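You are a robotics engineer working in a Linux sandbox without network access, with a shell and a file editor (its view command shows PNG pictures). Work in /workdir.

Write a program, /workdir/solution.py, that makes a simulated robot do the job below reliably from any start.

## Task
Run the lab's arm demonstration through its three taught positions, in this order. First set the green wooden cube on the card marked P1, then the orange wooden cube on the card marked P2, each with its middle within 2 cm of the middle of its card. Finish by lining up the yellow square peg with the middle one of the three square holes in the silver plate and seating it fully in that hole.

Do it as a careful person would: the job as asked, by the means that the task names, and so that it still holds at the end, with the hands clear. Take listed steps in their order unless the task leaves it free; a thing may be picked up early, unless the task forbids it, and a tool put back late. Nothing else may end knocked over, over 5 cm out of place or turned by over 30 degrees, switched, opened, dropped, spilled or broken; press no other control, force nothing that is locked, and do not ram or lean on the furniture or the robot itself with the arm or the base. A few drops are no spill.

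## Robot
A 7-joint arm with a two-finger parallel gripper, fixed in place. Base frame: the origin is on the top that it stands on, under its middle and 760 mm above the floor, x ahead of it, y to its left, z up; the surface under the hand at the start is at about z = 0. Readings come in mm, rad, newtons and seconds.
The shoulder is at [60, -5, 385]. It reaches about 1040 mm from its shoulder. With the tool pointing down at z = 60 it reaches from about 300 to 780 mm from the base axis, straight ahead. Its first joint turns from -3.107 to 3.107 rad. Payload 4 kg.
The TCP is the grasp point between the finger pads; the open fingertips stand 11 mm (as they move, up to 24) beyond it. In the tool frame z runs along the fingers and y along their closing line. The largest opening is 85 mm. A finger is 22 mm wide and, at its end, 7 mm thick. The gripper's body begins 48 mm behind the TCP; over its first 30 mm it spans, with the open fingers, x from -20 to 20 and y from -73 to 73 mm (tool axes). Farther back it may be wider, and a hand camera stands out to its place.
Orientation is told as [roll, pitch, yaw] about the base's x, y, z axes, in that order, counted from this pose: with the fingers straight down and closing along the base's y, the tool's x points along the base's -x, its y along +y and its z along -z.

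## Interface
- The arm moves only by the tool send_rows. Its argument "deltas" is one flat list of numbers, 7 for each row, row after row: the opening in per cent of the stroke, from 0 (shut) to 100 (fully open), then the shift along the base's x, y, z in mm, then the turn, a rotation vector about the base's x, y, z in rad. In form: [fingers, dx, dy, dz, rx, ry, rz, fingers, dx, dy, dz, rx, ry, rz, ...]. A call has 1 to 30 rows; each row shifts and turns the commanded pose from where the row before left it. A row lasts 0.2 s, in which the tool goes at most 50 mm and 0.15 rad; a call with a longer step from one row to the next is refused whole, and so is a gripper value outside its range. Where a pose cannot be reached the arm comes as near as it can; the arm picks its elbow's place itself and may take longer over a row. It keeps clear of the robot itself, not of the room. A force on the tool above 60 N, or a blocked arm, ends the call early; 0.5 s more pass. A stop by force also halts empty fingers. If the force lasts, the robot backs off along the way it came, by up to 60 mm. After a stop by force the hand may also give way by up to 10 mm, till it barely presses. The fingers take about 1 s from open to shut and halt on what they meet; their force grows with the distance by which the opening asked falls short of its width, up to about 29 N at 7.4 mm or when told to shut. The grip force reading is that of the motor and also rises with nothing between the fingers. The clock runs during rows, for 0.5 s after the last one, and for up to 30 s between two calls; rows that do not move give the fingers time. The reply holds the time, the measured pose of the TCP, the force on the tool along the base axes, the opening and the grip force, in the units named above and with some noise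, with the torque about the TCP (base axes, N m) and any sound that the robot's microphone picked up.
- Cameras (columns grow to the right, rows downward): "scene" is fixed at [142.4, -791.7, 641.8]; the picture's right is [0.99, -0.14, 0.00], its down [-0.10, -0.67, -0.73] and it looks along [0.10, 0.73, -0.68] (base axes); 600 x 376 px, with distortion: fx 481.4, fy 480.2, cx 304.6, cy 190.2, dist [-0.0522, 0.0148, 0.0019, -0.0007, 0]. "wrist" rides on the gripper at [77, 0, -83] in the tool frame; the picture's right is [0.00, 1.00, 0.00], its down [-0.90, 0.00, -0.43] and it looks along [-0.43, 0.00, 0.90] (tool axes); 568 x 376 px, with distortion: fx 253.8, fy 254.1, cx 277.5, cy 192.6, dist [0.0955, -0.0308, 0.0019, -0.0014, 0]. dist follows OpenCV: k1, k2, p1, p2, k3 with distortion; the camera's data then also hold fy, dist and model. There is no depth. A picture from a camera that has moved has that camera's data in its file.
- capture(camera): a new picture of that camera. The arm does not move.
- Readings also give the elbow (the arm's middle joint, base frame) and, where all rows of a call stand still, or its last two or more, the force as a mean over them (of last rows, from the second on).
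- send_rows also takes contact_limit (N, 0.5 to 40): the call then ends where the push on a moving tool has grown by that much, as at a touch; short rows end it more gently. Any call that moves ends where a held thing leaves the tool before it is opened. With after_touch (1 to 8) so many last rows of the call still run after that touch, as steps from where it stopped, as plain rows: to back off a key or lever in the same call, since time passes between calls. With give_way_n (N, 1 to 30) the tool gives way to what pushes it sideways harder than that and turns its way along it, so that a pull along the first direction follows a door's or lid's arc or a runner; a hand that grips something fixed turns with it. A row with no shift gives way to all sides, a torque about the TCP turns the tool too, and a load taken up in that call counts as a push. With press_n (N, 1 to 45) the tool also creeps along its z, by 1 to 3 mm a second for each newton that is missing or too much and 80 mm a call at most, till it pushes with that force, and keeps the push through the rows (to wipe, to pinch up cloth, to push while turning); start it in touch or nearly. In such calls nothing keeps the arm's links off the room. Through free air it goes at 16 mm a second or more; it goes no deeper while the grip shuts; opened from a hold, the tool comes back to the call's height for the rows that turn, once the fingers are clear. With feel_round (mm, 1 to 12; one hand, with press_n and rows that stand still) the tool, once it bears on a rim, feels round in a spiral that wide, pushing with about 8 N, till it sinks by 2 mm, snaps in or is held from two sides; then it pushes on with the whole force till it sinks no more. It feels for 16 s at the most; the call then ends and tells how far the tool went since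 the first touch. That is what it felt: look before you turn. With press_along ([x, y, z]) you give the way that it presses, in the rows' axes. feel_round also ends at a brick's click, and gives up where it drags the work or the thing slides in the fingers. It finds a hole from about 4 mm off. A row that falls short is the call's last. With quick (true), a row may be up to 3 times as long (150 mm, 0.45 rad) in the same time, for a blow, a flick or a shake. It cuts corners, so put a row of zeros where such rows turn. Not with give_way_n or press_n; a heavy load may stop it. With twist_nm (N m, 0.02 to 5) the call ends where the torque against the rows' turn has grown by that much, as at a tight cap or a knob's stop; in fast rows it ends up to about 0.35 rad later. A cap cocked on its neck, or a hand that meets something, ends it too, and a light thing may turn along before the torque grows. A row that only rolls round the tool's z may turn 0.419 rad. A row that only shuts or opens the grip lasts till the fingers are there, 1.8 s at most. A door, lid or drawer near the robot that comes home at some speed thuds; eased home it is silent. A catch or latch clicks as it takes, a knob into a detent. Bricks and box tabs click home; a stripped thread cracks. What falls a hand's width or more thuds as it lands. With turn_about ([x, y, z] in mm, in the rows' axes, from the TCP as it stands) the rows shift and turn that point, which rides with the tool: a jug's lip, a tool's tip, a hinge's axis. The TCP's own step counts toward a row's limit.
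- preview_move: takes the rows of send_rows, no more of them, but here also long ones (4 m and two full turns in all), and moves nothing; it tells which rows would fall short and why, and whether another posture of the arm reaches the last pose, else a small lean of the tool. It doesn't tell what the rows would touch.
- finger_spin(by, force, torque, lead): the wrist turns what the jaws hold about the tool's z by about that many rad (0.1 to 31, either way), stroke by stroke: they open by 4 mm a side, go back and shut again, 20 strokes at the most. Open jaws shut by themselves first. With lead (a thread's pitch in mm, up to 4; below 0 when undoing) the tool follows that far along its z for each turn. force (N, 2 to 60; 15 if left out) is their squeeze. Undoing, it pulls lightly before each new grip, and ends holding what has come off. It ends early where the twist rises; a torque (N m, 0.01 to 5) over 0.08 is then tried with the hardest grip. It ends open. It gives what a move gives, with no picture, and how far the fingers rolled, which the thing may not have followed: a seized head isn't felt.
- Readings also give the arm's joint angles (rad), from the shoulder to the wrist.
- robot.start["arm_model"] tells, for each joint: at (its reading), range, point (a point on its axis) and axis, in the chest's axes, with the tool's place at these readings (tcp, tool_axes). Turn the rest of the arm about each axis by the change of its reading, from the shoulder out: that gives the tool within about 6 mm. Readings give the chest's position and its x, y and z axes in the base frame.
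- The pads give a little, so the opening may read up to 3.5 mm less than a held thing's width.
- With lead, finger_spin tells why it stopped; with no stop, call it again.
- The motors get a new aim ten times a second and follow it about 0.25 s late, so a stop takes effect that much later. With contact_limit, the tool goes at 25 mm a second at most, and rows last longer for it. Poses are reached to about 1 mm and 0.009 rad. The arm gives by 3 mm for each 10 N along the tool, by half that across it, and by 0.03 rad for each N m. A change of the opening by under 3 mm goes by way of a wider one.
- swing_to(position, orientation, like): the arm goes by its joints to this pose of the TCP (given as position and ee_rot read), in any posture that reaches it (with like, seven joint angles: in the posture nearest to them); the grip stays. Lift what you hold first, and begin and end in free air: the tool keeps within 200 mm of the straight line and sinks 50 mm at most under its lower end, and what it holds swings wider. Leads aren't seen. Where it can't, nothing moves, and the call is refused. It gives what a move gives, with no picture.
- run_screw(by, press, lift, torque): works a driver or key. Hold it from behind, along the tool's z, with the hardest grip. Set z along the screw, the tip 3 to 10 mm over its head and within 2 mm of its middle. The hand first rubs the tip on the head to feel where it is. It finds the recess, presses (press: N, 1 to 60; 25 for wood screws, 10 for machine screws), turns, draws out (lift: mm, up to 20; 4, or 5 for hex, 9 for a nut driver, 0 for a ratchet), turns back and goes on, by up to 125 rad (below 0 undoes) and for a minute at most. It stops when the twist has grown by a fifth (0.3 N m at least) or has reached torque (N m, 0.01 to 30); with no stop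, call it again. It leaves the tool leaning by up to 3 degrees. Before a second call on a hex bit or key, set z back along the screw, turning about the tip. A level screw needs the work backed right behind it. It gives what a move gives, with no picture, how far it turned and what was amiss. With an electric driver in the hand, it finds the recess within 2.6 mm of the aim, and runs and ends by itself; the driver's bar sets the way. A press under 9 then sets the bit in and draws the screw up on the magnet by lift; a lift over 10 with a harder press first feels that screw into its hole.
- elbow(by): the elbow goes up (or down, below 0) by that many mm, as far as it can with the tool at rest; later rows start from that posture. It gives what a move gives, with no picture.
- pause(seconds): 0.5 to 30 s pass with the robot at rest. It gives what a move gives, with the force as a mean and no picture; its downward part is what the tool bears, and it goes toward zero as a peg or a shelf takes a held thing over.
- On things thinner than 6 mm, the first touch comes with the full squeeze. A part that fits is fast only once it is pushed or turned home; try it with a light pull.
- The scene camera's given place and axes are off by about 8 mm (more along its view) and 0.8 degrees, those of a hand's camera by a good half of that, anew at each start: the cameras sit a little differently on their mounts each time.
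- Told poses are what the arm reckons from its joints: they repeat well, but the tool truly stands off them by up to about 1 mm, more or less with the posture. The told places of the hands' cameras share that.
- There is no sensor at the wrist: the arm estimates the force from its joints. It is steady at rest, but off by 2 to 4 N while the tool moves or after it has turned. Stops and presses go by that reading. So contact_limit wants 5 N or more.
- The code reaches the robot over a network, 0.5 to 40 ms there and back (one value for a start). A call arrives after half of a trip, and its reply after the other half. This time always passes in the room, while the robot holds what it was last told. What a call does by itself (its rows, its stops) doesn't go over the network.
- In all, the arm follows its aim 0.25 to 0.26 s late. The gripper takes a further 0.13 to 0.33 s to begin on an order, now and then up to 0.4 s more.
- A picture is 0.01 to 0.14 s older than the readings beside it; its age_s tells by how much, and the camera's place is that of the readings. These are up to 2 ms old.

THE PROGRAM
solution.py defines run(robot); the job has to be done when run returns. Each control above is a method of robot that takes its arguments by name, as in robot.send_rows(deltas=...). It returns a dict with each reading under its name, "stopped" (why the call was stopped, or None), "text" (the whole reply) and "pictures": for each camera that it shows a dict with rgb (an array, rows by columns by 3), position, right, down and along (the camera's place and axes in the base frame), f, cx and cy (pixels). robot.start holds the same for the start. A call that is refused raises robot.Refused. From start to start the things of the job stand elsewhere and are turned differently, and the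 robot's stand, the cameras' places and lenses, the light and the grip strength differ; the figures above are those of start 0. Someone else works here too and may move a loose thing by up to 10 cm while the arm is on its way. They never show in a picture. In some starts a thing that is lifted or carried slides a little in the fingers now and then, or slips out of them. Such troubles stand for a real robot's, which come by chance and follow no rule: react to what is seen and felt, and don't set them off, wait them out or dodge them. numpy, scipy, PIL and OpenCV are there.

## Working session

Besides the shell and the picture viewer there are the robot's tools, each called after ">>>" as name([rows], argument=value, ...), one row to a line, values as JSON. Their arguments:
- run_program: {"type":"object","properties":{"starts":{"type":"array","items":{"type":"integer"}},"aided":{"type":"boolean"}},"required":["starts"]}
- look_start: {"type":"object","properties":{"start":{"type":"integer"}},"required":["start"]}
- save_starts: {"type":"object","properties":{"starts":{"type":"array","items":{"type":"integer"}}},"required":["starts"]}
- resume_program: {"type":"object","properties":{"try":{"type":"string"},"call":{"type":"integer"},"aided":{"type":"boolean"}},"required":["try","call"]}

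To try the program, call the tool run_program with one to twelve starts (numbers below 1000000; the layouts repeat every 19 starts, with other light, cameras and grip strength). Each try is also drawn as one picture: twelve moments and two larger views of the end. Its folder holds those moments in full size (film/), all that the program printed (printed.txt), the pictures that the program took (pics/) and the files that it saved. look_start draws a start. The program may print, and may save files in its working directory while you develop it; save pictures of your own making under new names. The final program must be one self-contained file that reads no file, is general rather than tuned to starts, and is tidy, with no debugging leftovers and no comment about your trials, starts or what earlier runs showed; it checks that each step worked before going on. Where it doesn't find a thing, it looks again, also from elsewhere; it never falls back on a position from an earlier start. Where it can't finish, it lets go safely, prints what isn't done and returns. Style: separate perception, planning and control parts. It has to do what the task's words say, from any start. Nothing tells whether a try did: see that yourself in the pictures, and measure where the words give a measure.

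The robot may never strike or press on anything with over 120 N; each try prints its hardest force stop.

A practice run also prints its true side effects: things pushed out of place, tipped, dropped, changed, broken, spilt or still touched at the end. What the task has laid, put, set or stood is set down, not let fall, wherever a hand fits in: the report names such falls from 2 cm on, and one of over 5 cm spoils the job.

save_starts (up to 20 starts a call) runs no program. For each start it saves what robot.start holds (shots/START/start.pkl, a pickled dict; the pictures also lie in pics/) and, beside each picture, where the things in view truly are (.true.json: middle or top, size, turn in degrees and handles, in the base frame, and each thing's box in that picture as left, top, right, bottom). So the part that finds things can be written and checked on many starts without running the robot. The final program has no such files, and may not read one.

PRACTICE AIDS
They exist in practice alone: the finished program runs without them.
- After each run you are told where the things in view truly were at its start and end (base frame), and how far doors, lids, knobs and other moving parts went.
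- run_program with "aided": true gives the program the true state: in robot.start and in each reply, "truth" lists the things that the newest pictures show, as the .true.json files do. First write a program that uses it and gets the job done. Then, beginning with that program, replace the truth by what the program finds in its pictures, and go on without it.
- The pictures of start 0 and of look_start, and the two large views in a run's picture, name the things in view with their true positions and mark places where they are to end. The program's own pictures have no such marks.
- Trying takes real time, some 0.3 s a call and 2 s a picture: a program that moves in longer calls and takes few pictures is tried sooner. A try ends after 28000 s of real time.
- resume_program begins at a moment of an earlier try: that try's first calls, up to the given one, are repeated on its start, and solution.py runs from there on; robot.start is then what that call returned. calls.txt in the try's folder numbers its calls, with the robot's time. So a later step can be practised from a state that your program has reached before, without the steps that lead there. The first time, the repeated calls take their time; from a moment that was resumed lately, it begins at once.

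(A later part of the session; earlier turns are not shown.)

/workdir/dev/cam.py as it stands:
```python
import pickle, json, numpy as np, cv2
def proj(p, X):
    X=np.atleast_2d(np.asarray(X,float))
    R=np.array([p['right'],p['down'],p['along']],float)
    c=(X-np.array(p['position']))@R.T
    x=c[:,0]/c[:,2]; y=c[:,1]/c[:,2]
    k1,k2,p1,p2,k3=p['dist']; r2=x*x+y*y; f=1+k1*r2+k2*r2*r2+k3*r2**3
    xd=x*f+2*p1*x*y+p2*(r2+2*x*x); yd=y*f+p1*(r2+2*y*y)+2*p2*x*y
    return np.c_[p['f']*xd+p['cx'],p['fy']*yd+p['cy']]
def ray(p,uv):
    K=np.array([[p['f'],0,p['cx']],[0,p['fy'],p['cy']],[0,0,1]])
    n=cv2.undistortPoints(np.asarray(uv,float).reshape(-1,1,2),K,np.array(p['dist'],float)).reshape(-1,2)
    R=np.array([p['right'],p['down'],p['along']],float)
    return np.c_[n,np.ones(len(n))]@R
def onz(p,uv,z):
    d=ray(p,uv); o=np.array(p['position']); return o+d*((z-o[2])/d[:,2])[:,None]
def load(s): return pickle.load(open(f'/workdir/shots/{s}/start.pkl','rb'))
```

```bash
cd /workdir; cat src/p5_task.py; cat dev/wrap.py dev/build.sh dev/sum.sh
```

```text
# ---------------------------------------------------------------------------------------------
# Task
# ---------------------------------------------------------------------------------------------

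STEPS = {GREEN: "P1", ORANGE: "P2", YELLOW: PLATE}
TROUBLES_ALLOWED = 20
SCENE_SLACK = 5.0  # how far off the calibrated scene camera may still be


class Demonstration:
    def __init__(self, robot):
        self.arm = Arm(robot)
        self.bench = Bench()
        self.overview = None  # the scene camera's view of the bench, once both are surveyed
        self.held = None  # the name of the block in the fingers
        self.hold = None  # its box in the tool frame
        self.setbacks = 0  # troubles since it was gripped
        self.placed = set()
        self.failed_grasps = []

    def obstacles(self, but=None):
        return STAND + self.bench.obstacles(but)

    # Looking

    def look(self, camera="wrist"):
        """Take a picture and note the blocks in it. Returns the view and the blocks that it shows."""
        view = self.bench.view(camera, self.arm.capture(camera))
        return view, self.bench.note_blocks(view, SCENE_SLACK if camera == "scene" else 0.0, self.held)

    def go_to_see(self, point, distance, twist):
        """Bring the hand camera to see a point; tells whether there was a way."""
        for pose in viewpoints(np.r_[point[:2], 0], distance, twist, self.obstacles()):
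            for _, path in route_options(self.arm.pose, pose, STROKE, self.obstacles(), count=1):
                if self.arm.can_follow(path):
                    self.arm.open_to(STROKE)
                    self.arm.move(path)
                    return True
        return False

    def tour(self):
        """Take the hand camera round the table, yielding the point that it faces at each stop."""
        here = polar(self.arm.position)[1]
        stops = [(bearing, 330, twist) for bearing, twist in ((-45, 1.3), (-45, -1.3), (-90, 0.0))]
        stops += [(bearing, 230, 0.0) for bearing in (30, -10, -140, -180)]
        for bearing, radius, twist in sorted(stops, key=lambda stop: abs(np.radians(stop[0]) - here)):
            point = FIRST_AXIS + radius * level(np.radians(bearing))
            if self.go_to_see(point, 340, twist):
                yield point

    def survey(self):
        """Find the cards and the plate, calibrate both cameras on them, and find the blocks."""
        self.bench = Bench()
        scene = self.arm.capture("scene")
        self.bench.note_fixtures(View(scene), FIRST_AXIS + (80, -180, 0), 520)
        tour = self.tour()
        while self.bench.missing_fixtures():
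            point = next(tour, None)
            if point is None:
                raise Trouble("not found: " + ", ".join(self.bench.missing_fixtures()))
            self.bench.note_fixtures(View(self.arm.capture("wrist")), point, 300)
        plate, cards = self.bench.spots[PLATE], (self.bench.spots["P1"] + self.bench.spots["P2"]) / 2
        middle = (plate + cards) / 2
        pictures = []
        for point, distance, twist in ((middle, 310, -1.5), (plate, 220, -1.5), (cards, 240, 0.0), (middle, 290, 1.4)):
            if self.go_to_see(point, distance, twist):
                pictures.append(self.arm.capture("wrist"))
                self.bench.note_fixtures(View(pictures[-1]), point, 190 if point is middle else 80)
        if not self.bench.calibrate_wrist(pictures):
            raise Trouble("the cards and the plate did not show well enough")
        self.bench.calibrate_scene(scene)
        self.overview = self.bench.view("scene", scene)
        self.bench.note_blocks(self.overview, SCENE_SLACK)
        for picture in pictures:
            self.bench.note_blocks(self.bench.view("wrist", picture))

    def locate(self, name):
        """See a block anew: from here, else from round its last known place, else from round the
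        table. Tells whether the hand camera saw it from here."""
        if name in self.look()[1]:
            return True
        last = self.bench.blocks.pop(name, None)
        if name in self.look("scene")[1]:
            return False
        stops = (twist for twist in (0.0, 1.5, -1.5) if last and self.go_to_see(last.box.centre, 260, twist))
        for _ in itertools.chain(stops, self.tour()):
            if name in self.look()[1] or name in self.look("scene")[1]:
                return False
        raise Trouble(f"the {name} was not found")

    def check_hold(self):
        """See how the held block sits in the fingers, and where the plate is if it is close."""
        view, _ = self.look()
        self.hold = find_held(view, self.held, self.arm.position, self.arm.axes, self.hold) or self.hold
        if self.held == YELLOW and flat_distance(self.arm.position, self.bench.hole()) < 30:
            self.bench.remeasure(view, PLATE)

    def held_box(self):
        return self.hold.carried_by(self.arm.position, self.arm.axes)

    # Choosing

    def goal(self, name):
        if STEPS[name] == PLATE:
            return Target(self.bench.hole(), HOLE_FLOOR, PLATE_SIZE[2], square=True)
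        return Target(self.bench.spots[STEPS[name]], leeway=6.0)

    def targets(self, name, near, to_goal):
        """A block's goal, then bare spots near a point where it can wait or be grasped anew."""
        if to_goal:
            yield self.goal(name)
        cards = [Box.resting(self.bench.spots[card], (70, 70, 1)) for card in CARD_STROKES]
        spots = [spot for spot in free_spots(near, self.obstacles(name) + cards)
                 if looks_bare(self.overview, Box.resting(spot, (60, 60, 1)), 0.95)]
        yield from map(Target, spots[:3])

    def plan_pick(self, name, to_goal):
        box = self.bench.blocks[name].box
        for _ in range(2):
            targets = self.targets(name, box.centre, to_goal)
            for path, grasp, onward in pick_plans(self.arm.pose, box, targets, self.obstacles(name), self.failed_grasps):
                if self.arm.can_follow(path + [grasp.pose] + onward):
                    return path, grasp
            self.arm.raise_elbow()
        raise Trouble(f"there is no clear way to move the {name}")

    def plan_carry(self, to_goal):
        """A way on for the held block. One that has slid to the fingertips is not taken far."""
        middle = self.held_box().centre
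        safe = depth_in_fingers(self.hold) > 17 or flat_distance(middle, self.goal(self.held).spot) < 60
        for target in self.targets(self.held, middle, to_goal and safe):
            for path, release in carry_plans(self.arm.pose, self.hold, target, self.obstacles(self.held)):
                if self.arm.can_follow(path + [release.pose]):
                    return path, release, target
        raise Trouble(f"there is no clear way to carry the {self.held}")

    # Handling

    def approach(self, name, to_goal):
        """Come to stand off from a block until a picture from there shows it; returns the grasp."""
        seen = name not in self.bench.blocks and self.locate(name)
        for _ in range(6):
            path, grasp = self.plan_pick(name, to_goal)
            if seen and len(path) == 1:
                return grasp
            self.arm.open_to(STROKE)
            self.arm.move(path)
            seen = self.locate(name)
        raise Trouble(f"the {name} does not show from close by")

    def pick_up(self, name, to_goal):
        grasp = self.approach(name, to_goal)
        box = self.bench.blocks[name].box
        self.failed_grasps.append(grasp.pose)
        self.arm.open_to(grasp.opening)
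        for distances in ((APPROACH, 36), (0,)):
            self.arm.move([grasp.pose.backed_off(distance) for distance in distances], speed=25, contact_limit=10)
            if looks_bare(self.bench.view("wrist", self.arm.capture("wrist")), box.grown(-2), 0.1):
                raise Trouble(f"the {name} is no longer where it was")
        self.arm.grip(grasp.width)
        self.failed_grasps.pop()
        self.placed.discard(name)
        del self.bench.blocks[name]
        hold = box.seen_from(self.arm.position, self.arm.axes)
        self.held, self.setbacks = name, 0
        self.hold = Box(hold.centre * (1, 0, 1), squared_by_pads(hold.axes), hold.half)
        self.look("scene")

    def carry(self, to_goal):
        """Bring the held block over a target leg by leg, checking on it after each."""
        for legs in range(16):
            path, release, target = self.plan_carry(to_goal)
            end, here = path[-1], self.arm.pose
            if legs and np.linalg.norm(end.position - here.position) < 4 and here.turn_to(end) < 0.04:
                return release, target
            self.arm.move(first_leg([here] + path), speed=110)
            self.check_hold()
        raise Trouble(f"the {self.held} does not stay still in the fingers")

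    def set_down(self, release, target):
        """Lower the held block until the table is felt, and seen, to bear it."""
        for _ in range(3):
            self.arm.follow([release.pose.at_height(self.arm.position[2] - self.held_box().bottom + target.floor - 4)],
                            speed=10, contact_limit=6)
            self.check_hold()
            if self.held_box().bottom < target.floor + 2.5:
                return
        raise Trouble(f"the {self.held} does not reach the table")

    def seat_pose(self):
        """The pose, close to the present one, in which the held peg is seated."""
        here = self.arm.pose
        pitch = min(upright_pitches(self.hold), key=lambda pitch: abs(pitch - here.pitch), default=np.inf)
        seat = pitch < np.inf and pose_over(self.goal(YELLOW), self.hold, here.heading, pitch)
        if not seat or flat_distance(seat.position, here.position) > 10 or here.turn_to(seat) > 0.12:
            raise Trouble("the peg has shifted in the fingers")
        return seat

    def insert(self):
        """Line the held peg up with the hole, feel it in and press it home."""
        depth = PLATE_SIZE[2] - HOLE_FLOOR
        self.arm.move([self.seat_pose().shifted((depth + 6) * UP)], speed=20, contact_limit=8)
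        self.check_hold()
        seat = self.seat_pose()
        self.arm.move([seat.shifted((depth + 4) * UP)], speed=10, contact_limit=8)
        self.arm.follow([seat.shifted(-3 * UP)], speed=8, contact_limit=7)
        self.arm.press_down(6, 10)
        if self.arm.position[2] > seat.position[2] + depth - 4:
            self.arm.press_down(10, 5, feel_round=4)
        if self.arm.position[2] > seat.position[2] + depth - 4:
            raise Trouble("the peg did not find the hole")
        if self.arm.position[2] > seat.position[2] + 2:
            self.arm.press_down(10, 15, give_way_n=1.5)

    def let_go(self, opening):
        """Open the fingers and draw the hand back; a block that they held is expected to stay."""
        if self.held:
            self.bench.blocks[self.held] = Sighting(self.held_box(), misfit=0.0, shown=0.0, doubt=50.0)
        self.held = self.hold = None
        self.arm.open_to(opening)
        self.arm.move([self.arm.pose.backed_off(APPROACH)], speed=70)

    def move_block(self, name, to_goal):
        """Move a block to its goal if that is wanted and possible, else to a bare spot, and see it there."""
        if not self.held:
            self.pick_up(name, to_goal)
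        release, target = self.carry(to_goal and self.setbacks < 3)
        if target.rim:
            self.insert()
        else:
            self.set_down(release, target)
        self.let_go(release.opening)
        self.placed.add(name)
        self.locate(name)

    def free_hand(self):
        """Lower whatever is between the fingers until it bears on something, let go and draw back."""
        self.arm.load = None
        width = self.arm.reading["grip_width"]
        if self.arm.opening == 0 and width > 5 and self.arm.position[2] > 32:
            self.arm.follow([self.arm.pose.at_height(30)], speed=15, contact_limit=6)
        if self.held or self.arm.position[2] < 100:
            self.let_go(self.arm.opening or min(width + 14, STROKE))

    def recover(self):
        """After a trouble: keep a block that is still held, else get the hand clear; then look."""
        if self.held and self.arm.holds():
            self.setbacks += 1
            self.check_hold()
            if self.setbacks < 5:
                return
        self.free_hand()
        if self.overview:
            self.look("scene")
            self.look()

    # The job

    def is_done(self, name):
        sighting = self.bench.blocks.get(name)
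        return name in self.placed and bool(sighting and sighting.shown) and self.goal(name).is_met(sighting.box)

    def pending(self):
        return [name for name in STEPS if not self.is_done(name)]

    def in_the_way(self, name):
        """Another block, not yet placed, that stands on this block's goal."""
        room = stack([Box.resting(self.goal(name).spot, (46, 46, 100))])
        return next((other for other in self.pending() if other != name and other in self.bench.blocks
                     and gaps(room, stack([self.bench.blocks[other].box])).min() < 0), None)

    def do_next(self):
        """Make one move toward the first step that is not done."""
        name = self.pending()[0]
        other = self.held or self.in_the_way(name) or name
        self.move_block(other, to_goal=other == name)
        if not self.is_done(name):
            raise Trouble(f"the {name} is not yet in its place")

    def inspect(self):
        """Stand well clear and see that every block is still in its place."""
        self.go_to_see((self.bench.spots["P1"] + self.bench.hole()) / 2, 320, np.clip(twist_of(self.arm.pose), -1.5, 1.5))
        seen = self.look()[1]
        for name in STEPS:
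            if name not in seen:
                self.locate(name)

    def work(self):
        if not self.overview:
            self.survey()
        while self.pending():
            self.do_next()
        self.inspect()
        if self.pending():
            raise Trouble("no longer in place: " + ", ".join(self.pending()))

    def give_up(self):
        """Put down what is held, on a bare spot if possible, and draw the hand back."""
        with suppress(Trouble):
            if self.held and self.arm.holds():
                self.move_block(self.held, to_goal=False)
        with suppress(Trouble):
            self.free_hand()

    def perform(self):
        for _ in range(TROUBLES_ALLOWED):
            try:
                self.work()
                print("Done: both cubes are on their cards and the peg is seated.")
                return
            except Trouble as trouble:
                print(f"Trouble: {trouble}")
            with suppress(Trouble):
                self.recover()
        self.give_up()
        for name in self.pending():
            print(f"Not done: the {name} is not in its place.")


def run(robot):
    Demonstration(robot).perform()


_run = run
def run(robot):
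    import builtins, pickle, time, traceback
    log = open("log.txt", "w"); rec = []; state = {"n": 0, "t": 0}; G = globals()
    np.set_printoptions(suppress=True, linewidth=200, precision=1)
    G["print"] = lambda *a: (builtins.print(f"[{state['n']} {state['t']:.0f}s]", *a, file=log), log.flush())
    def short(T):
        T = T["things"] if isinstance(T, dict) else T
        return [(t["name"][-4:].strip() + str(int(min(t["size"]))), [int(c) for c in t["centre"]], int(t["yaw"]), t["tilt"]) for t in T if t["name"] in ("wooden cube", "square peg")]
    class Spy:
        start = robot.start; Refused = robot.Refused
        def __getattr__(self, name):
            def call(**kw):
                r = getattr(robot, name)(**kw); state["n"] += 1; state["t"] = r.get("t", state["t"])
                rec.append((name, kw, r))
                if name == "preview_move" and "every row" not in r["text"]: print("   preview:", r["text"][:170].replace("\n", " "))
                if name in ("send_rows", "elbow", "swing_to"):
                    extra = [l[:90] for l in r["text"].split("\n") if l.split(":")[0] not in ("t", "position", "ee_rot", "ft_force", "mean force", "torque", "grip_width", "gripper_force", "joint angles", "elbow", "chest position", "chest axes", "joints allow a turn about the tool's z of")]
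                    print("      !" if extra else "      .", len(kw.get("deltas", [])) // 7, r["position"], r["ee_rot"], r["grip_width"], r["ft_force"], *(extra or [r["joint angles"]]))
                if name == "capture" and "truth" in r:
                    now = {(a, tuple(b), c, d) for a, b, c, d in short(r["truth"])}
                    if now - state.get("seen", set()): print("   truth", *sorted(now - state.get("seen", set())))
                    state["seen"] = state.get("seen", set()) | now
                return r
            return call
    fh = G["find_held"]
    def find_held_(view, name, position, axes, hold):
        m = fh(view, name, position, axes, hold)
        if m is None: print("HELD none")
        else:
            d, t = m.centre - hold.centre, np.degrees(Rotation.from_matrix(m.axes @ hold.axes.T).as_rotvec()[1])
            w = m.carried_by(position, axes)
            print("SLID" if np.linalg.norm(d) > 2.5 or abs(t) > 2 else "   held", m.centre, "change", d, round(t, 1), "world", w.centre, "bottom", round(w.bottom, 1))
        return m
    G["find_held"] = find_held_
    nb = Bench.note_blocks
    def note_blocks_(self, view, slack=0.0, held=None):
        before = dict(self.blocks); seen = nb(self, view, slack, held); state["bench"] = self
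        for n, s in self.blocks.items():
            if n not in before or np.linalg.norm(before[n].box.centre - s.box.centre) > 4 or (s is not before[n] and not before[n].shown):
                print("   block", n, s.box.centre, round(np.degrees(s.box.yaw)), "doubt", round(s.doubt, 1), "scene" if slack else "")
        return seen
    Bench.note_blocks = note_blocks_
    def trace(name):
        f = getattr(Demonstration, name)
        def g(self, *a, **k):
            print(">", name, *[x for x in a if isinstance(x, (str, bool))]); return f(self, *a, **k)
        setattr(Demonstration, name, g)
    for name in ("pick_up", "carry", "set_down", "insert", "recover", "inspect", "tour", "give_up"): trace(name)
    t0 = time.process_time()
    try: _run(Spy())
    except Exception: print("EXCEPTION", traceback.format_exc()); builtins.print("EXCEPTION", traceback.format_exc()[-300:])
    print("cpu", round(time.process_time() - t0))
    b = state.get("bench")
    pickle.dump((robot.start, rec), open("rec.pkl", "wb"))
    if b: pickle.dump((b.mounts, b.spots), open("bench.pkl", "wb"))
cd /workdir/src; cat p[0-9]_*.py > /workdir/dev/sol.py
if [ "$1" = dev ]; then cat /workdir/dev/sol.py $2 /workdir/dev/wrap.py > /workdir/solution.py; fi
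if [ "$1" = final ]; then cp /workdir/dev/sol.py /workdir/solution.py; fi
for d in $(ls -d /workdir/runs/$1_start* | sort -t t -k3 -n); do echo "== $(basename $d)"; grep -E "SLID|HELD|Trouble|EXC|preview|Not done|Done|left the|leaves|thud|> tour|> give" $d/log.txt | grep -v "^\[1 0s\] > tour" | cut -c1-${2:-150} | head -${3:-14}; done
```

```bash
cd /workdir; grep -v "  \. " runs/012_start4/log.txt | cut -c1-220; cat dev/t5.py; ls dev; ls runs | tail -30
```

```text
[1 0s]    truth ('cube40', (241, -74, 20), -6, 0) ('cube40', (292, -189, 20), -129, 0) ('peg24', (264, -243, 38), -54, 0) ('peg30', (233, -315, 38), -127, 0) ('peg36', (363, -342, 38), -40, 0)
[1 0s] > tour
[13 19s]    block green cube [242.3 -71.5  20. ] -6 doubt 7.3 scene
[13 19s]    block orange cube [ 294.2 -187.1   20. ] 52 doubt 6.6 scene
[13 19s]    block yellow peg [ 234.4 -314.8   37.5] 50 doubt 7.0 scene
[13 19s]    block red peg [ 266.5 -242.6   37.5] 35 doubt 6.5 scene
[13 19s]    block blue peg [ 367.5 -342.9   37.5] 50 doubt 7.2 scene
[13 19s] > pick_up green cube True
[24 43s]    truth ('cube40', (241, -75, 20), -5, 0)
[24 43s] > carry True
[27 45s]    truth ('cube40', (241, -75, 36), -5, 0)
[27 45s]    held [-0.6  0.   9.9] change [-0.4  0.   0.8] 0.0 world [239.2 -74.7  35. ] bottom 15.0
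[30 48s]    truth ('cube40', (205, -173, 37), -22, 0)
[30 48s]    held [-0.6  0.4  9.7] change [-0.   0.4 -0.2] -0.0 world [ 204.  -172.6   36.2] bottom 16.1
[33 51s]    truth ('cube40', (120, -247, 36), -38, 0)
[33 51s]    held [-0.4  0.2  9.8] change [ 0.2 -0.2  0.1] -0.0 world [ 119.3 -246.5   35.5] bottom 15.4
[36 53s]    truth ('cube40', (75, -266, 37), -45, 0)
[36 53s]    held [-0.4  0.   9.8] change [ 0.  -0.2  0. ] 0.0 world [  73.9 -265.    36.6] bottom 16.4
[37 53s] > set_down
[38 57s]       ! 12 [75.8, -266.8, 28.8] [0.002, -0.279, 2.351] 40.1 [0.0, -1.7, -0.7] stopped in row 12: the force on the tool changed by as much as was asked; the commanded po
[39 57s]    truth ('cube40', (74, -266, 20), -45, 0)
[39 57s]    held [-0.2  0.5 10. ] change [0.1 0.5 0.2] 0.0 world [  73.3 -265.1   19.2] bottom -0.8
[42 61s]    block green cube [  74.1 -265.5   20. ] 45 doubt 1.0 
[42 61s] > pick_up orange cube True
[54 81s]    truth ('cube40', (292, -188, 20), -128, 0)
[54 81s] > carry True
[57 83s]    truth ('cube40', (292, -188, 120), -128, 1)
[57 83s]    held [-0.6  0.1  6.3] change [-0.7  0.1  0.8] 0.0 world [ 292.  -188.3  119.4] bottom 99.2
[60 86s]    truth ('cube40', (228, -278, 116), -132, 0)
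[60 86s] SLID [-0.2  0.2 10.9] change [0.4 0.2 4.6] 0.0 world [ 227.4 -277.5  115.3] bottom 95.2
[62 90s]       ! 9 [144.1, -336.2, 130.6] [0.002, 0.004, 0.777] 0.0 [0.9, 0.5, -1.1] heard: thud stopped in row 9: the held thing left the tool; the commanded pose is now the measured one
[62 90s] Trouble: the block has left the fingers
[62 90s] > recover
[65 94s]    truth ('cube40', (145, -336, 20), -135, 0)
[65 94s]    block orange cube [ 145.4 -336.1   20. ] 44 doubt 6.6 scene
[66 94s] > pick_up orange cube True
[78 113s]    truth ('cube40', (144, -337, 20), -135, 0)
[78 113s] > carry True
[81 115s]    truth ('cube40', (144, -337, 36), -135, 0)
[81 115s]    held [-0.8  0.3  8.1] change [-0.3  0.3  0.7] 0.0 world [ 144.  -336.6   35.1] bottom 14.9
[82 115s] > set_down
[83 118s]       ! 11 [144.5, -334.7, 27.8] [0.002, 0.141, 2.351] 40.1 [0.4, -0.2, 1.5] stopped in row 11: the force on the tool changed by as much as was asked; the commanded po
[84 118s]    truth ('cube40', (145, -335, 20), -135, 0)
[84 118s]    held [-1.   0.3  8.4] change [-0.3  0.1  0.3] -0.0 world [ 144.4 -335.1   19.3] bottom -0.8
[87 123s]    block orange cube [ 144.7 -335.3   20. ] 45 doubt 0.6 
[87 123s] > pick_up yellow peg True
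[99 140s]    truth ('peg30', (233, -315, 38), -128, 0)
[99 140s] > carry True
[101 141s] Trouble: the block has left the fingers
[101 141s] > recover
[104 145s]    truth ('peg30', (219, -309, 38), -123, 0)
[104 145s]    block yellow peg [ 220.6 -308.9   37.5] 56 doubt 7.1 scene
[105 145s] > pick_up yellow peg True
[117 160s] > carry True
[120 162s]    truth ('peg30', (219, -309, 81), -123, 0)
[120 162s]    held [ 1.   0.  20.8] change [0.5 0.  0.1] -0.0 world [ 218.5 -309.5   81.2] bottom 43.6
[123 165s]    truth ('peg30', (263, -389, 81), -131, 1)
[123 165s]    held [ 1.  -0.2 20.7] change [ 0.  -0.2 -0.2] -0.0 world [ 262.3 -389.7   81.2] bottom 43.6
[126 167s]    truth ('peg30', (280, -421, 82), -135, 0)
[126 167s]    held [ 0.7  0.  20.5] change [-0.3  0.2 -0.1] 0.0 world [ 279.2 -421.4   81.8] bottom 44.2
[127 167s] > insert
[129 169s]    truth ('peg30', (280, -420, 72), -135, 0)
[129 169s]    held [ 1.1  0.1 20.5] change [ 0.4  0.1 -0. ] -0.0 world [ 278.9 -421.2   71.9] bottom 34.3
[131 173s]       ! 19 [280.8, -421.3, 86.1] [-0.004, -0.002, 0.784] 29.9 [-0.7, 0.5, 0.1] stopped in row 6: the force on the tool changed by as much as was asked; the commanded pos
[133 181s]       ! 5 [278.4, -420.2, 71.3] [-0.044, -0.002, 0.786] 29.9 [0.5, 0.9, -0.4] the tool went since the first touch: [-2.7, 1.5, -14.9] stopped in row 5: it sank and bears again, or is held from two sides; the c
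[137 189s]    truth ('peg30', (280, -422, 44), -135, 0)
[137 189s]    block yellow peg [ 279.5 -422.2   43.5] -45 doubt 0.5 
[137 189s] > inspect
[143 195s]    block green cube [  73.9 -265.2   20. ] 46 doubt 6.8 scene
[143 195s] Done: both cubes are on their cards and the peg is seated.
[143 195s] cpu 38
import time,json
from sol import *
from cam import load
from e import names
np.set_printoptions(suppress=True,linewidth=150)
M={'green':GREEN,'orange':ORANGE,'yellow':YELLOW,'red':'red peg','blue':'blue peg'}
def layout(s):
    T={};F={}
    for k in (s,s+19):
        for c in ('scene','wrist'):
            TT=json.load(open(f'/workdir/shots/{k}/pics/000_{c}.true.json'))['things']; T.update(names(TT)); F.update({t['name']:t for t in TT})
    B=Bench()
    for n,k in (('P1','first taught point'),('P2','second taught point'),(PLATE,'medium square hole')):
        B.spots[n]=np.r_[F[k]['top'][:2],-np.pi/4]+(4*level(-np.pi/4) if n==PLATE else 0)
    for k,t in T.items(): B.blocks[M[k]]=Sighting(Box.resting([*t['centre'][:2],np.radians(t['yaw'])],BLOCKS[M[k]][1]),0,1,1)
    return B
if __name__=='__main__':
  for s in range(19):
    B=layout(s); start=Pose(np.array([200,-350,200.]),3.4); out=[]
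    for name,target in ((GREEN,Target(B.spots['P1'],leeway=6)),(ORANGE,Target(B.spots['P2'],leeway=6)),(YELLOW,Target(B.hole(),6,28,True))):
        t0=time.time(); obs=STAND+B.obstacles(name)
        plan=next(pick_plans(start,B.blocks[name].box,[target],obs,[]),None)
        if not plan: out.append('NONE'); continue
        path,g,on=plan
        gap=min(clearance(hand_parts(g.opening),[g.pose.backed_off(d) for d in (0,20,40)],obs),60)
        out.append('p%3.0f tw%4.1f o%2.0f gap%2.0f h%3.0f %.1fs'%(np.degrees(g.pose.pitch),twist_of(g.pose),g.opening,gap,max(p.position[2] for p in on)-g.pose.position[2],time.time()-t0))
        B.blocks[name]=Sighting(g.hold.carried_by(on[-1].position,on[-1].axes),0,1,1); start=on[-1].backed_off(85)
    print(s,' | '.join(out))
a.py
b.py
build.sh
c.py
cam.py
d.py
e.py
exp1.py
held.png
held.py
o.png
o2.png
ov.py
sc0.png
sc1.png
sc2.png
sc3.png
sol.py
sum.sh
t1.py
t10.py
t11.py
t2.py
t3.py
t4.py
t5.py
t6.py
t7.py
t8.py
t9.py
v.py
wr0.png
wr1.png
wr2.png
wr3.png
wrap.py
002_start8
004_start0
005_start0
006_start0
007_start3
008_start0
008_start14
008_start15
008_start17
008_start2
008_start9
009_start0
009_start13
009_start2
010_start0
010_start13
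010_start2
010_start9
011_start0
011_start13
011_start2
011_start8
012_start0
012_start1
012_start3
012_start4
012_start5
012_start6
012_start7
```

View /workdir/start0/pics/000_scene.png

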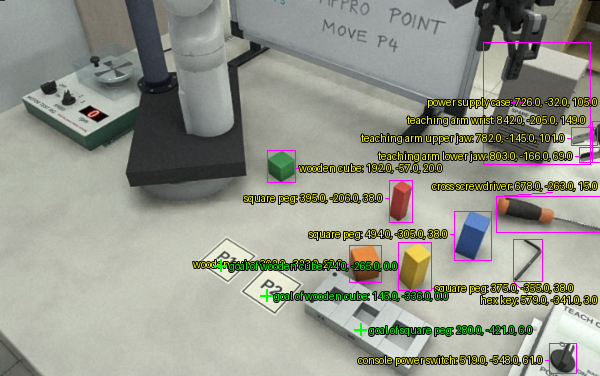

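>>> run_program(starts=[10,11,12,14,15,16,17,18,28], aided=true)

```text
start 10: the program ran to its end; ended at 143 s after 101 calls; force stops 0; side effects: none; picture: runs/013_start10/film.png
truly, at the start (base frame, mm): wooden cube middle [186.0, -244.0, 20.0], turned -133.0 degrees; first taught point top [74.0, -265.0, 0.0], turned -45.0 degrees; wooden cube middle [290.0, -322.0, 20.0], turned -113.0 degrees; second taught point top [145.0, -336.0, 0.0], turned -45.0 degrees; square peg middle [436.0, -269.0, 38.0], turned 83.0 degrees; medium square hole top [280.0, -421.0, 6.0], turned -45.0 degrees; console power switch middle [519.0, -548.0, 61.0], turned to 0.0 degrees (shut 0.0, open 90.0); servo button middle [465.0, -595.0, 54.0], slid to -0.0 (shut 0.0, open 4.0); square peg middle [528.0, -271.0, 38.0], turned -40.0 degrees; square peg middle [429.0, -172.0, 38.0], turned -54.0 degrees; upright button middle [501.0, -631.0, 54.0], slid to -0.0 (shut 0.0, open 4.0); joint selector middle [568.0, -603.0, 61.0], turned to -67.5 degrees (shut -68.0, open 68.0); run button middle [538.0, -668.0, 54.0], slid to -0.0 (shut 0.0, open 4.0); hex key middle [613.0, -306.0, 3.0], turned 35.0 degrees; jog minus button middle [610.0, -660.0, 54.0], slid to -0.0 (shut 0.0, open 4.0)
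truly, at the end (base frame, mm): wooden cube middle [75.0, -266.0, 20.0], turned -135.0 degrees; first taught point top [74.0, -265.0, 0.0], turned -45.0 degrees; wooden cube middle [146.0, -337.0, 20.0], turned -45.0 degrees; second taught point top [145.0, -336.0, 0.0], turned -45.0 degrees; square peg middle [280.0, -421.0, 44.0], turned 135.0 degrees; medium square hole top [280.0, -421.0, 6.0], turned -45.0 degrees; square peg middle [528.0, -271.0, 38.0], turned -40.0 degrees; servo button middle [465.0, -595.0, 54.0], slid to -0.0 (shut 0.0, open 4.0); console power switch middle [519.0, -548.0, 61.0], turned to 0.0 degrees (shut 0.0, open 90.0)
truly, parts that move: console power switch turns from 0 (shut) to 90 (open) degrees: 0 at the start, 0 to 0 on the way, 0 at the end; servo button slides from 0 (shut) to 4 (open) mm: -0 at the start, -0 to -0 on the way, -0 at the end; upright button slides from 0 (shut) to 4 (open) mm: -0 at the start, -0 to -0 on the way, -0 at the end; joint selector turns from -68 (shut) to 68 (open) degrees: -67.5 at the start, -67.5 to -67.5 on the way, -67.5 at the end; run button slides from 0 (shut) to 4 (open) mm: -0 at the start, -0 to -0 on the way, -0 at the end; jog minus button slides from 0 (shut) to 4 (open) mm: -0 at the start, -0 to -0 on the way, -0 at the end; teaching arm upper jaw slides from 0 (shut) to 11 (open) mm: 0 at the start, 0 to 0 on the way, 0 at the end; teaching arm lower jaw slides from 0 (shut) to 11 (open) mm: -0 at the start, -0 to -0 on the way, -0 at the end

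start 11: the program ran to its end; ended at 160 s after 112 calls; force stops 0; side effects: none; picture: runs/013_start11/film.png
truly, at the start (base frame, mm): wooden cube middle [138.0, -224.0, 20.0], turned 69.0 degrees; first taught point top [74.0, -265.0, 0.0], turned -45.0 degrees; wooden cube middle [363.0, -310.0, 20.0], turned -36.0 degrees; second taught point top [145.0, -336.0, 0.0], turned -45.0 degrees; square peg middle [427.0, -263.0, 38.0], turned -26.0 degrees; medium square hole top [280.0, -421.0, 6.0], turned -45.0 degrees; servo button middle [465.0, -595.0, 54.0], slid to -0.0 (shut 0.0, open 4.0); console power switch middle [519.0, -548.0, 61.0], turned to 0.0 degrees (shut 0.0, open 90.0); upright button middle [501.0, -631.0, 54.0], slid to -0.0 (shut 0.0, open 4.0); marker pen middle [354.0, -778.0, 9.0], turned -45.0 degrees; square peg middle [398.0, -203.0, 38.0], turned -54.0 degrees; square peg middle [497.0, -302.0, 38.0], turned -40.0 degrees; marker pen middle [297.0, -834.0, 9.0], turned -45.0 degrees; run button middle [538.0, -668.0, 54.0], slid to -0.0 (shut 0.0, open 4.0); joint selector middle [568.0, -603.0, 61.0], turned to -67.5 degrees (shut -68.0, open 68.0)
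truly, at the end (base frame, mm): wooden cube middle [64.0, -261.0, 20.0], turned 46.0 degrees; first taught point top [74.0, -265.0, 0.0], turned -45.0 degrees; wooden cube middle [145.0, -336.0, 20.0], turned -44.0 degrees; second taught point top [145.0, -336.0, 0.0], turned -45.0 degrees; square peg middle [280.0, -421.0, 44.0], turned 45.0 degrees; medium square hole top [280.0, -421.0, 6.0], turned -45.0 degrees; square peg middle [398.0, -203.0, 38.0], turned -54.0 degrees; square peg middle [497.0, -302.0, 38.0], turned -40.0 degrees
truly, parts that move: servo button slides from 0 (shut) to 4 (open) mm: -0 at the start, -0 to -0 on the way, -0 at the end; console power switch turns from 0 (shut) to 90 (open) degrees: 0 at the start, 0 to 0 on the way, 0 at the end; upright button slides from 0 (shut) to 4 (open) mm: -0 at the start, -0 to -0 on the way, -0 at the end; run button slides from 0 (shut) to 4 (open) mm: -0 at the start, -0 to -0 on the way, -0 at the end; joint selector turns from -68 (shut) to 68 (open) degrees: -67.5 at the start, -67.5 to -67.5 on the way, -67.5 at the end

start 12: the program ran to its end; ended at 168 s after 110 calls; force stops 0; side effects: none; picture: runs/013_start12/film.png
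truly, at the start (base frame, mm): wooden cube middle [123.0, -153.0, 20.0], turned 3.0 degrees; first taught point top [74.0, -265.0, 0.0], turned -45.0 degrees; wooden cube middle [399.0, -235.0, 20.0], turned -149.0 degrees; second taught point top [145.0, -336.0, 0.0], turned -45.0 degrees; square peg middle [447.0, -279.0, 38.0], turned 3.0 degrees; medium square hole top [280.0, -421.0, 6.0], turned -45.0 degrees; square peg middle [423.0, -178.0, 38.0], turned -54.0 degrees; square peg middle [522.0, -277.0, 38.0], turned -40.0 degrees; servo button middle [465.0, -595.0, 54.0], slid to -0.0 (shut 0.0, open 4.0); console power switch middle [519.0, -549.0, 61.0], turned to 0.0 degrees (shut 0.0, open 90.0); upright button middle [501.0, -632.0, 54.0], slid to -0.0 (shut 0.0, open 4.0)
truly, at the end (base frame, mm): wooden cube middle [75.0, -265.0, 20.0], turned 45.0 degrees; first taught point top [74.0, -265.0, 0.0], turned -45.0 degrees; wooden cube middle [145.0, -336.0, 20.0], turned -135.0 degrees; second taught point top [145.0, -336.0, 0.0], turned -45.0 degrees; square peg middle [280.0, -421.0, 44.0], turned 45.0 degrees; medium square hole top [280.0, -421.0, 6.0], turned -45.0 degrees; square peg middle [423.0, -178.0, 38.0], turned -54.0 degrees; square peg middle [522.0, -277.0, 38.0], turned -40.0 degrees; servo button middle [465.0, -595.0, 54.0], slid to -0.0 (shut 0.0, open 4.0); console power switch middle [519.0, -549.0, 61.0], turned to 0.0 degrees (shut 0.0, open 90.0)
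truly, parts that move: servo button slides from 0 (shut) to 4 (open) mm: -0 at the start, -0 to -0 on the way, -0 at the end; console power switch turns from 0 (shut) to 90 (open) degrees: 0 at the start, 0 to 0 on the way, 0 at the end; upright button slides from 0 (shut) to 4 (open) mm: -0 at the start, -0 to -0 on the way, -0 at the end; joint selector turns from -68 (shut) to 68 (open) degrees: -67.5 at the start, -67.5 to -67.5 on the way, -67.5 at the end; teaching arm upper jaw slides from 0 (shut) to 11 (open) mm: 0 at the start, 0 to 0 on the way, 0 at the end; teaching arm lower jaw slides from 0 (shut) to 11 (open) mm: -0 at the start, -0 to -0 on the way, -0 at the end

start 14: the program ran to its end; ended at 146 s after 102 calls; force stops 0; side effects: none; picture: runs/013_start14/film.png
truly, at the start (base frame, mm): wooden cube middle [-49.0, -215.0, 20.0], turned 58.0 degrees; first taught point top [74.0, -265.0, 0.0], turned -45.0 degrees; wooden cube middle [171.0, -279.0, 20.0], turned 8.0 degrees; second taught point top [145.0, -336.0, 0.0], turned -45.0 degrees; square peg middle [311.0, -337.0, 38.0], turned -30.0 degrees; medium square hole top [280.0, -421.0, 6.0], turned -45.0 degrees; cross screwdriver middle [561.0, -313.0, 15.0], turned -25.0 degrees; square peg middle [377.0, -356.0, 38.0], turned -40.0 degrees; power supply case middle [726.0, -32.0, 105.0], turned -45.0 degrees; teaching arm upper jaw middle [782.0, -145.0, 101.0], slid to 0.0 (shut 0.0, open 11.0); square peg middle [278.0, -257.0, 38.0], turned -54.0 degrees; hex key middle [462.0, -391.0, 3.0], turned 35.0 degrees; teaching arm wrist middle [842.0, -205.0, 149.0], turned to -0.0 degrees (shut -5.0, open 80.0); teaching arm lower jaw middle [803.0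, -166.0, 69.0], slid to -0.0 (shut 0.0, open 11.0); console power switch middle [519.0, -548.0, 61.0], turned to 0.0 degrees (shut 0.0, open 90.0); bolt middle [725.0, -481.0, 23.0], turned -45.0 degrees
truly, at the end (base frame, mm): wooden cube middle [73.0, -267.0, 20.0], turned 45.0 degrees; first taught point top [74.0, -265.0, 0.0], turned -45.0 degrees; wooden cube middle [145.0, -336.0, 20.0], turned -30.0 degrees; second taught point top [145.0, -336.0, 0.0], turned -45.0 degrees; square peg middle [280.0, -421.0, 44.0], turned 45.0 degrees; medium square hole top [280.0, -421.0, 6.0], turned -45.0 degrees; square peg middle [278.0, -257.0, 38.0], turned -54.0 degrees; square peg middle [377.0, -356.0, 38.0], turned -40.0 degrees; hex key middle [462.0, -391.0, 3.0], turned 35.0 degrees; cross screwdriver middle [561.0, -313.0, 15.0], turned -25.0 degrees
truly, parts that move: teaching arm upper jaw slides from 0 (shut) to 11 (open) mm: 0 at the start, 0 to 0 on the way, 0 at the end; teaching arm wrist turns from -5 (shut) to 80 (open) degrees: -0 at the start, -0 to -0 on the way, -0 at the end; teaching arm lower jaw slides from 0 (shut) to 11 (open) mm: -0 at the start, -0 to -0 on the way, -0 at the end; console power switch turns from 0 (shut) to 90 (open) degrees: 0 at the start, 0 to 0 on the way, 0 at the end; servo button slides from 0 (shut) to 4 (open) mm: -0 at the start, -0 to -0 on the way, -0 at the end; upright button slides from 0 (shut) to 4 (open) mm: -0 at the start, -0 to -0 on the way, -0 at the end; joint selector turns from -68 (shut) to 68 (open) degrees: -67.5 at the start, -67.5 to -67.5 on the way, -67.5 at the end; run button slides from 0 (shut) to 4 (open) mm: -0 at the start, -0 to -0 on the way, -0 at the end

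start 15: the program ran to its end; ended at 138 s after 103 calls; force stops 0; side effects: none; picture: runs/013_start15/film.png
truly, at the start (base frame, mm): wooden cube middle [182.0, -197.0, 20.0], turned -66.0 degrees; first taught point top [74.0, -265.0, 0.0], turned -45.0 degrees; wooden cube middle [271.0, -138.0, 20.0], turned 132.0 degrees; second taught point top [145.0, -336.0, 0.0], turned -45.0 degrees; square peg middle [318.0, -316.0, 38.0], turned 90.0 degrees; medium square hole top [280.0, -421.0, 6.0], turned -45.0 degrees; servo button middle [465.0, -595.0, 54.0], slid to -0.0 (shut 0.0, open 4.0); square peg middle [488.0, -311.0, 38.0], turned -40.0 degrees; console power switch middle [519.0, -548.0, 61.0], turned to 0.0 degrees (shut 0.0, open 90.0); square peg middle [389.0, -212.0, 38.0], turned -54.0 degrees; joint selector middle [568.0, -603.0, 61.0], turned to -67.5 degrees (shut -68.0, open 68.0); hex key middle [573.0, -346.0, 3.0], turned 35.0 degrees; marker pen middle [354.0, -778.0, 9.0], turned -45.0 degrees
truly, at the end (base frame, mm): wooden cube middle [75.0, -266.0, 20.0], turned -45.0 degrees; first taught point top [74.0, -265.0, 0.0], turned -45.0 degrees; wooden cube middle [145.0, -336.0, 20.0], turned 135.0 degrees; second taught point top [145.0, -336.0, 0.0], turned -45.0 degrees; square peg middle [280.0, -421.0, 44.0], turned 45.0 degrees; medium square hole top [280.0, -421.0, 6.0], turned -45.0 degrees; square peg middle [389.0, -212.0, 38.0], turned -54.0 degrees; square peg middle [488.0, -311.0, 38.0], turned -40.0 degrees; servo button middle [465.0, -595.0, 54.0], slid to -0.0 (shut 0.0, open 4.0); console power switch middle [519.0, -548.0, 61.0], turned to 0.0 degrees (shut 0.0, open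 90.0)
truly, parts that move: servo button slides from 0 (shut) to 4 (open) mm: -0 at the start, -0 to -0 on the way, -0 at the end; console power switch turns from 0 (shut) to 90 (open) degrees: 0 at the start, 0 to 0 on the way, 0 at the end; joint selector turns from -68 (shut) to 68 (open) degrees: -67.5 at the start, -67.5 to -67.5 on the way, -67.5 at the end

start 16: the program ran to its end; ended at 208 s after 152 calls; force stops 0; side effects: none; picture: runs/013_start16/film.png
truly, at the start (base frame, mm): wooden cube middle [186.0, -33.0, 20.0], turned 23.0 degrees; first taught point top [74.0, -265.0, 0.0], turned -45.0 degrees; wooden cube middle [244.0, -228.0, 20.0], turned 78.0 degrees; second taught point top [145.0, -336.0, 0.0], turned -45.0 degrees; square peg middle [432.0, -299.0, 38.0], turned -147.0 degrees; medium square hole top [280.0, -421.0, 6.0], turned -45.0 degrees
truly, at the end (base frame, mm): wooden cube middle [75.0, -266.0, 20.0], turned -45.0 degrees; first taught point top [74.0, -265.0, 0.0], turned -45.0 degrees; wooden cube middle [145.0, -336.0, 20.0], turned 45.0 degrees; second taught point top [145.0, -336.0, 0.0], turned -45.0 degrees; square peg middle [280.0, -422.0, 44.0], turned 135.0 degrees; medium square hole top [280.0, -421.0, 6.0], turned -45.0 degrees; square peg middle [449.0, -152.0, 38.0], turned -54.0 degrees; servo button middle [465.0, -595.0, 54.0], slid to -0.0 (shut 0.0, open 4.0); square peg middle [548.0, -251.0, 38.0], turned -40.0 degrees; console power switch middle [519.0, -548.0, 61.0], turned to 0.0 degrees (shut 0.0, open 90.0)
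truly, parts that move: servo button slides from 0 (shut) to 4 (open) mm: -0 at the start, -0 to -0 on the way, -0 at the end; console power switch turns from 0 (shut) to 90 (open) degrees: 0 at the start, 0 to 0 on the way, 0 at the end; upright button slides from 0 (shut) to 4 (open) mm: -0 at the start, -0 to -0 on the way, -0 at the end; joint selector turns from -68 (shut) to 68 (open) degrees: -67.5 at the start, -67.5 to -67.5 on the way, -67.5 at the end; run button slides from 0 (shut) to 4 (open) mm: -0 at the start, -0 to -0 on the way, -0 at the end; jog minus button slides from 0 (shut) to 4 (open) mm: -0 at the start, -0 to -0 on the way, -0 at the end

start 17: the program ran to its end; ended at 147 s after 101 calls; force stops 0; side effects: none; picture: runs/013_start17/film.png
truly, at the start (base frame, mm): wooden cube middle [-1.0, -173.0, 20.0], turned -73.0 degrees; first taught point top [74.0, -265.0, 0.0], turned -45.0 degrees; wooden cube middle [356.0, -370.0, 20.0], turned -118.0 degrees; second taught point top [145.0, -336.0, 0.0], turned -45.0 degrees; square peg middle [386.0, -298.0, 38.0], turned 72.0 degrees; medium square hole top [280.0, -421.0, 6.0], turned -45.0 degrees; square peg middle [356.0, -245.0, 38.0], turned -54.0 degrees; square peg middle [455.0, -344.0, 38.0], turned -40.0 degrees; console power switch middle [519.0, -549.0, 61.0], turned to 0.0 degrees (shut 0.0, open 90.0); servo button middle [465.0, -595.0, 54.0], slid to -0.0 (shut 0.0, open 4.0); hex key middle [540.0, -379.0, 3.0], turned 35.0 degrees
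truly, at the end (base frame, mm): wooden cube middle [75.0, -266.0, 20.0], turned -45.0 degrees; first taught point top [74.0, -265.0, 0.0], turned -45.0 degrees; wooden cube middle [145.0, -336.0, 20.0], turned -45.0 degrees; second taught point top [145.0, -336.0, 0.0], turned -45.0 degrees; square peg middle [280.0, -421.0, 44.0], turned 135.0 degrees; medium square hole top [280.0, -421.0, 6.0], turned -45.0 degrees; square peg middle [356.0, -245.0, 38.0], turned -54.0 degrees; square peg middle [455.0, -344.0, 38.0], turned -40.0 degrees; servo button middle [465.0, -595.0, 54.0], slid to -0.0 (shut 0.0, open 4.0)
truly, parts that move: console power switch turns from 0 (shut) to 90 (open) degrees: 0 at the start, 0 to 0 on the way, 0 at the end; servo button slides from 0 (shut) to 4 (open) mm: -0 at the start, -0 to -0 on the way, -0 at the end; upright button slides from 0 (shut) to 4 (open) mm: -0 at the start, -0 to -0 on the way, -0 at the end; joint selector turns from -68 (shut) to 68 (open) degrees: -67.5 at the start, -67.5 to -67.5 on the way, -67.5 at the end

start 18: the program ran to its end; ended at 148 s after 102 calls; force stops 0; side effects: none; picture: runs/013_start18/film.png
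truly, at the start (base frame, mm): wooden cube middle [117.0, -177.0, 20.0], turned -21.0 degrees; first taught point top [74.0, -265.0, 0.0], turned -45.0 degrees; wooden cube middle [294.0, -175.0, 20.0], turned 29.0 degrees; second taught point top [145.0, -336.0, 0.0], turned -45.0 degrees; square peg middle [344.0, -284.0, 38.0], turned 52.0 degrees; medium square hole top [280.0, -421.0, 6.0], turned -45.0 degrees; cross screwdriver middle [573.0, -325.0, 15.0], turned -25.0 degrees; square peg middle [389.0, -368.0, 38.0], turned -40.0 degrees; hex key middle [474.0, -403.0, 3.0], turned 35.0 degrees; square peg middle [290.0, -269.0, 38.0], turned -54.0 degrees; teaching arm upper jaw middle [782.0, -146.0, 101.0], slid to 0.0 (shut 0.0, open 11.0); power supply case middle [726.0, -33.0, 105.0], turned -45.0 degrees; teaching arm wrist middle [842.0, -206.0, 149.0], turned to -0.0 degrees (shut -5.0, open 80.0); console power switch middle [519.0, -549.0, 61.0], turned to 0.0 degrees (shut 0.0, open 90.0); teaching arm lower jaw middle [803.0, -166.0, 69.0], slid to -0.0 (shut 0.0, open 11.0); servo button middle [465.0, -595.0, 54.0], slid to -0.0 (shut 0.0, open 4.0)
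truly, at the end (base frame, mm): wooden cube middle [80.0, -261.0, 20.0], turned -44.0 degrees; first taught point top [74.0, -265.0, 0.0], turned -45.0 degrees; wooden cube middle [145.0, -335.0, 20.0], turned 45.0 degrees; second taught point top [145.0, -336.0, 0.0], turned -45.0 degrees; square peg middle [280.0, -421.0, 44.0], turned 135.0 degrees; medium square hole top [280.0, -421.0, 6.0], turned -45.0 degrees; square peg middle [290.0, -269.0, 38.0], turned -54.0 degrees; square peg middle [389.0, -368.0, 38.0], turned -40.0 degrees; hex key middle [474.0, -403.0, 3.0], turned 35.0 degrees; servo button middle [465.0, -595.0, 54.0], slid to -0.0 (shut 0.0, open 4.0); console power switch middle [519.0, -549.0, 61.0], turned to 0.0 degrees (shut 0.0, open 90.0); cross screwdriver middle [573.0, -325.0, 15.0], turned -25.0 degrees
truly, parts that move: teaching arm upper jaw slides from 0 (shut) to 11 (open) mm: 0 at the start, 0 to 0 on the way, 0 at the end; teaching arm wrist turns from -5 (shut) to 80 (open) degrees: -0 at the start, -0 to -0 on the way, -0 at the end; console power switch turns from 0 (shut) to 90 (open) degrees: 0 at the start, 0 to 0 on the way, 0 at the end; teaching arm lower jaw slides from 0 (shut) to 11 (open) mm: -0 at the start, -0 to -0 on the way, -0 at the end; servo button slides from 0 (shut) to 4 (open) mm: -0 at the start, -0 to -0 on the way, -0 at the end; upright button slides from 0 (shut) to 4 (open) mm: -0 at the start, -0 to -0 on the way, -0 at the end; joint selector turns from -68 (shut) to 68 (open) degrees: -67.5 at the start, -67.5 to -67.5 on the way, -67.5 at the end; run button slides from 0 (shut) to 4 (open) mm: -0 at the start, -0 to -0 on the way, -0 at the end

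start 28: the program ran to its end; ended at 157 s after 112 calls; force stops 0; side effects: none; picture: runs/013_start28/film.png
truly, at the start (base frame, mm): wooden cube middle [296.0, -284.0, 20.0], turned -127.0 degrees; first taught point top [74.0, -265.0, 0.0], turned -45.0 degrees; wooden cube middle [404.0, -336.0, 20.0], turned 125.0 degrees; second taught point top [145.0, -336.0, 0.0], turned -45.0 degrees; square peg middle [317.0, -337.0, 38.0], turned -54.0 degrees; medium square hole top [280.0, -421.0, 6.0], turned -45.0 degrees; square peg middle [389.0, -212.0, 38.0], turned -54.0 degrees
truly, at the end (base frame, mm): wooden cube middle [73.0, -264.0, 20.0], turned -45.0 degrees; first taught point top [74.0, -265.0, 0.0], turned -45.0 degrees; wooden cube middle [145.0, -336.0, 20.0], turned 45.0 degrees; second taught point top [145.0, -336.0, 0.0], turned -45.0 degrees; square peg middle [280.0, -421.0, 44.0], turned -45.0 degrees; medium square hole top [280.0, -421.0, 6.0], turned -45.0 degrees; square peg middle [389.0, -212.0, 38.0], turned -54.0 degrees; square peg middle [488.0, -311.0, 38.0], turned -40.0 degrees
truly, parts that move: servo button slides from 0 (shut) to 4 (open) mm: -0 at the start, -0 to -0 on the way, -0 at the end; console power switch turns from 0 (shut) to 90 (open) degrees: 0 at the start, 0 to 0 on the way, 0 at the end; upright button slides from 0 (shut) to 4 (open) mm: -0 at the start, -0 to -0 on the way, -0 at the end; joint selector turns from -68 (shut) to 68 (open) degrees: -67.5 at the start, -67.5 to -67.5 on the way, -67.5 at the end; jog minus button slides from 0 (shut) to 4 (open) mm: -0 at the start, -0 to -0 on the way, -0 at the end
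```

```bash
cd /workdir; sh dev/sum.sh 013 170; grep -v "  \. " runs/013_start11/log.txt | cut -c1-200 | sed -n 7,30p
```

```text
== 013_start10
[101 143s] Done: both cubes are on their cards and the peg is seated.
== 013_start11
[20 36s] Trouble: the green cube is no longer where it was
[112 160s] Done: both cubes are on their cards and the peg is seated.
== 013_start12
[63 94s] SLID [ 0.4  0.  11.9] change [0.9 0.  4.3] 0.0 world [ 145.3 -336.4   31.9] bottom 11.9
[110 168s] Done: both cubes are on their cards and the peg is seated.
== 013_start14
[102 146s] Done: both cubes are on their cards and the peg is seated.
== 013_start15
[103 136s] Done: both cubes are on their cards and the peg is seated.
== 013_start16
[27 48s] SLID [ 5.  -0.3 25.9] change [ 5.9 -0.3 16.3] -0.0 world [184.3 -32.9  18.8] bottom -1.2
[27 48s] Trouble: there is no clear way to carry the green cube
[28 48s] Trouble: there is no clear way to carry the green cube
[29 48s] Trouble: there is no clear way to carry the green cube
[30 48s] Trouble: there is no clear way to carry the green cube
[31 48s] Trouble: there is no clear way to carry the green cube
[114 161s]       ! 11 [311.2, -404.5, 104.2] [0.004, 0.004, 1.024] 0.0 [2.5, 2.7, -0.8] stopped in row 11: the held thing left the tool; the commanded pose is now the mea
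[114 161s] Trouble: the block has left the fingers
[152 207s] Done: both cubes are on their cards and the peg is seated.
== 013_start17
[101 147s] Done: both cubes are on their cards and the peg is seated.
== 013_start18
[102 148s] Done: both cubes are on their cards and the peg is seated.
== 013_start28
[76 107s]    preview: would fall short: row 7, 8, 9, 10, 11, 12, 13, 14, 15, 16, 17, 18, 19 (row 7: joint 7 at its end (1 is at the shoulder); short by 10.0 mm and 0.105 
[77 107s]    preview: would fall short: row 7, 8, 9, 10, 11, 12, 13, 14, 15, 16, 17, 18, 19 (row 7: joint 7 at its end (1 is at the shoulder); short by 10.0 mm and 0.105 
[112 157s] Done: both cubes are on their cards and the peg is seated.
[13 20s]    block blue peg [ 496.5 -304.6   37.5] 49 doubt 8.6 scene
[13 20s]    block green cube [ 138.4 -224.3   20. ] 69 doubt 1.8 
[13 20s]    block blue peg [ 499.4 -300.9   37.5] 47 doubt 3.4 
[13 20s] > pick_up green cube True
[20 36s]    truth ('cube40', (139, -286, 20), 62, 0)
[20 36s] Trouble: the green cube is no longer where it was
[20 36s] > recover
[22 39s]    block green cube [ 134.9 -282.7   20. ] 61 doubt 7.2 scene
[23 39s]    block green cube [ 139.6 -285.3   20. ] 61 doubt 2.0 
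[23 39s] > pick_up green cube True
[35 56s] > carry True
[38 58s]    truth ('cube40', (139, -286, 36), 62, 1)
[38 58s]    held [-0.8 -0.6  8. ] change [-1.  -0.6  0.7] 0.0 world [ 140.4 -285.6   35.5] bottom 15.5
[41 61s]    truth ('cube40', (64, -262, 37), 46, 0)
[41 61s]    held [-1.3 -0.4  8.4] change [-0.6  0.3  0.3] -0.0 world [  64.9 -261.4   35.7] bottom 15.7
[42 61s] > set_down
[43 64s]       ! 11 [62.9, -262.0, 27.4] [0.0, -0.141, 0.799] 40.0 [-0.1, 1.2, 0.7] stopped in row 10: the force on the tool changed by as much as was asked; the commanded po
[44 64s]    truth ('cube40', (64, -261, 20), 46, 0)
[44 64s]    held [-1.6 -0.4  8.5] change [-0.3 -0.   0.1] -0.0 world [  65.1 -260.3   19.2] bottom -0.8
[47 69s]    block green cube [  64.  -261.4   20. ] 45 doubt 1.6 
[47 69s] > pick_up orange cube True
[59 89s]    truth ('cube40', (363, -311, 20), -36, 0)
[59 89s] > carry True
[62 91s]    truth ('cube40', (363, -311, 36), -36, 0)
```

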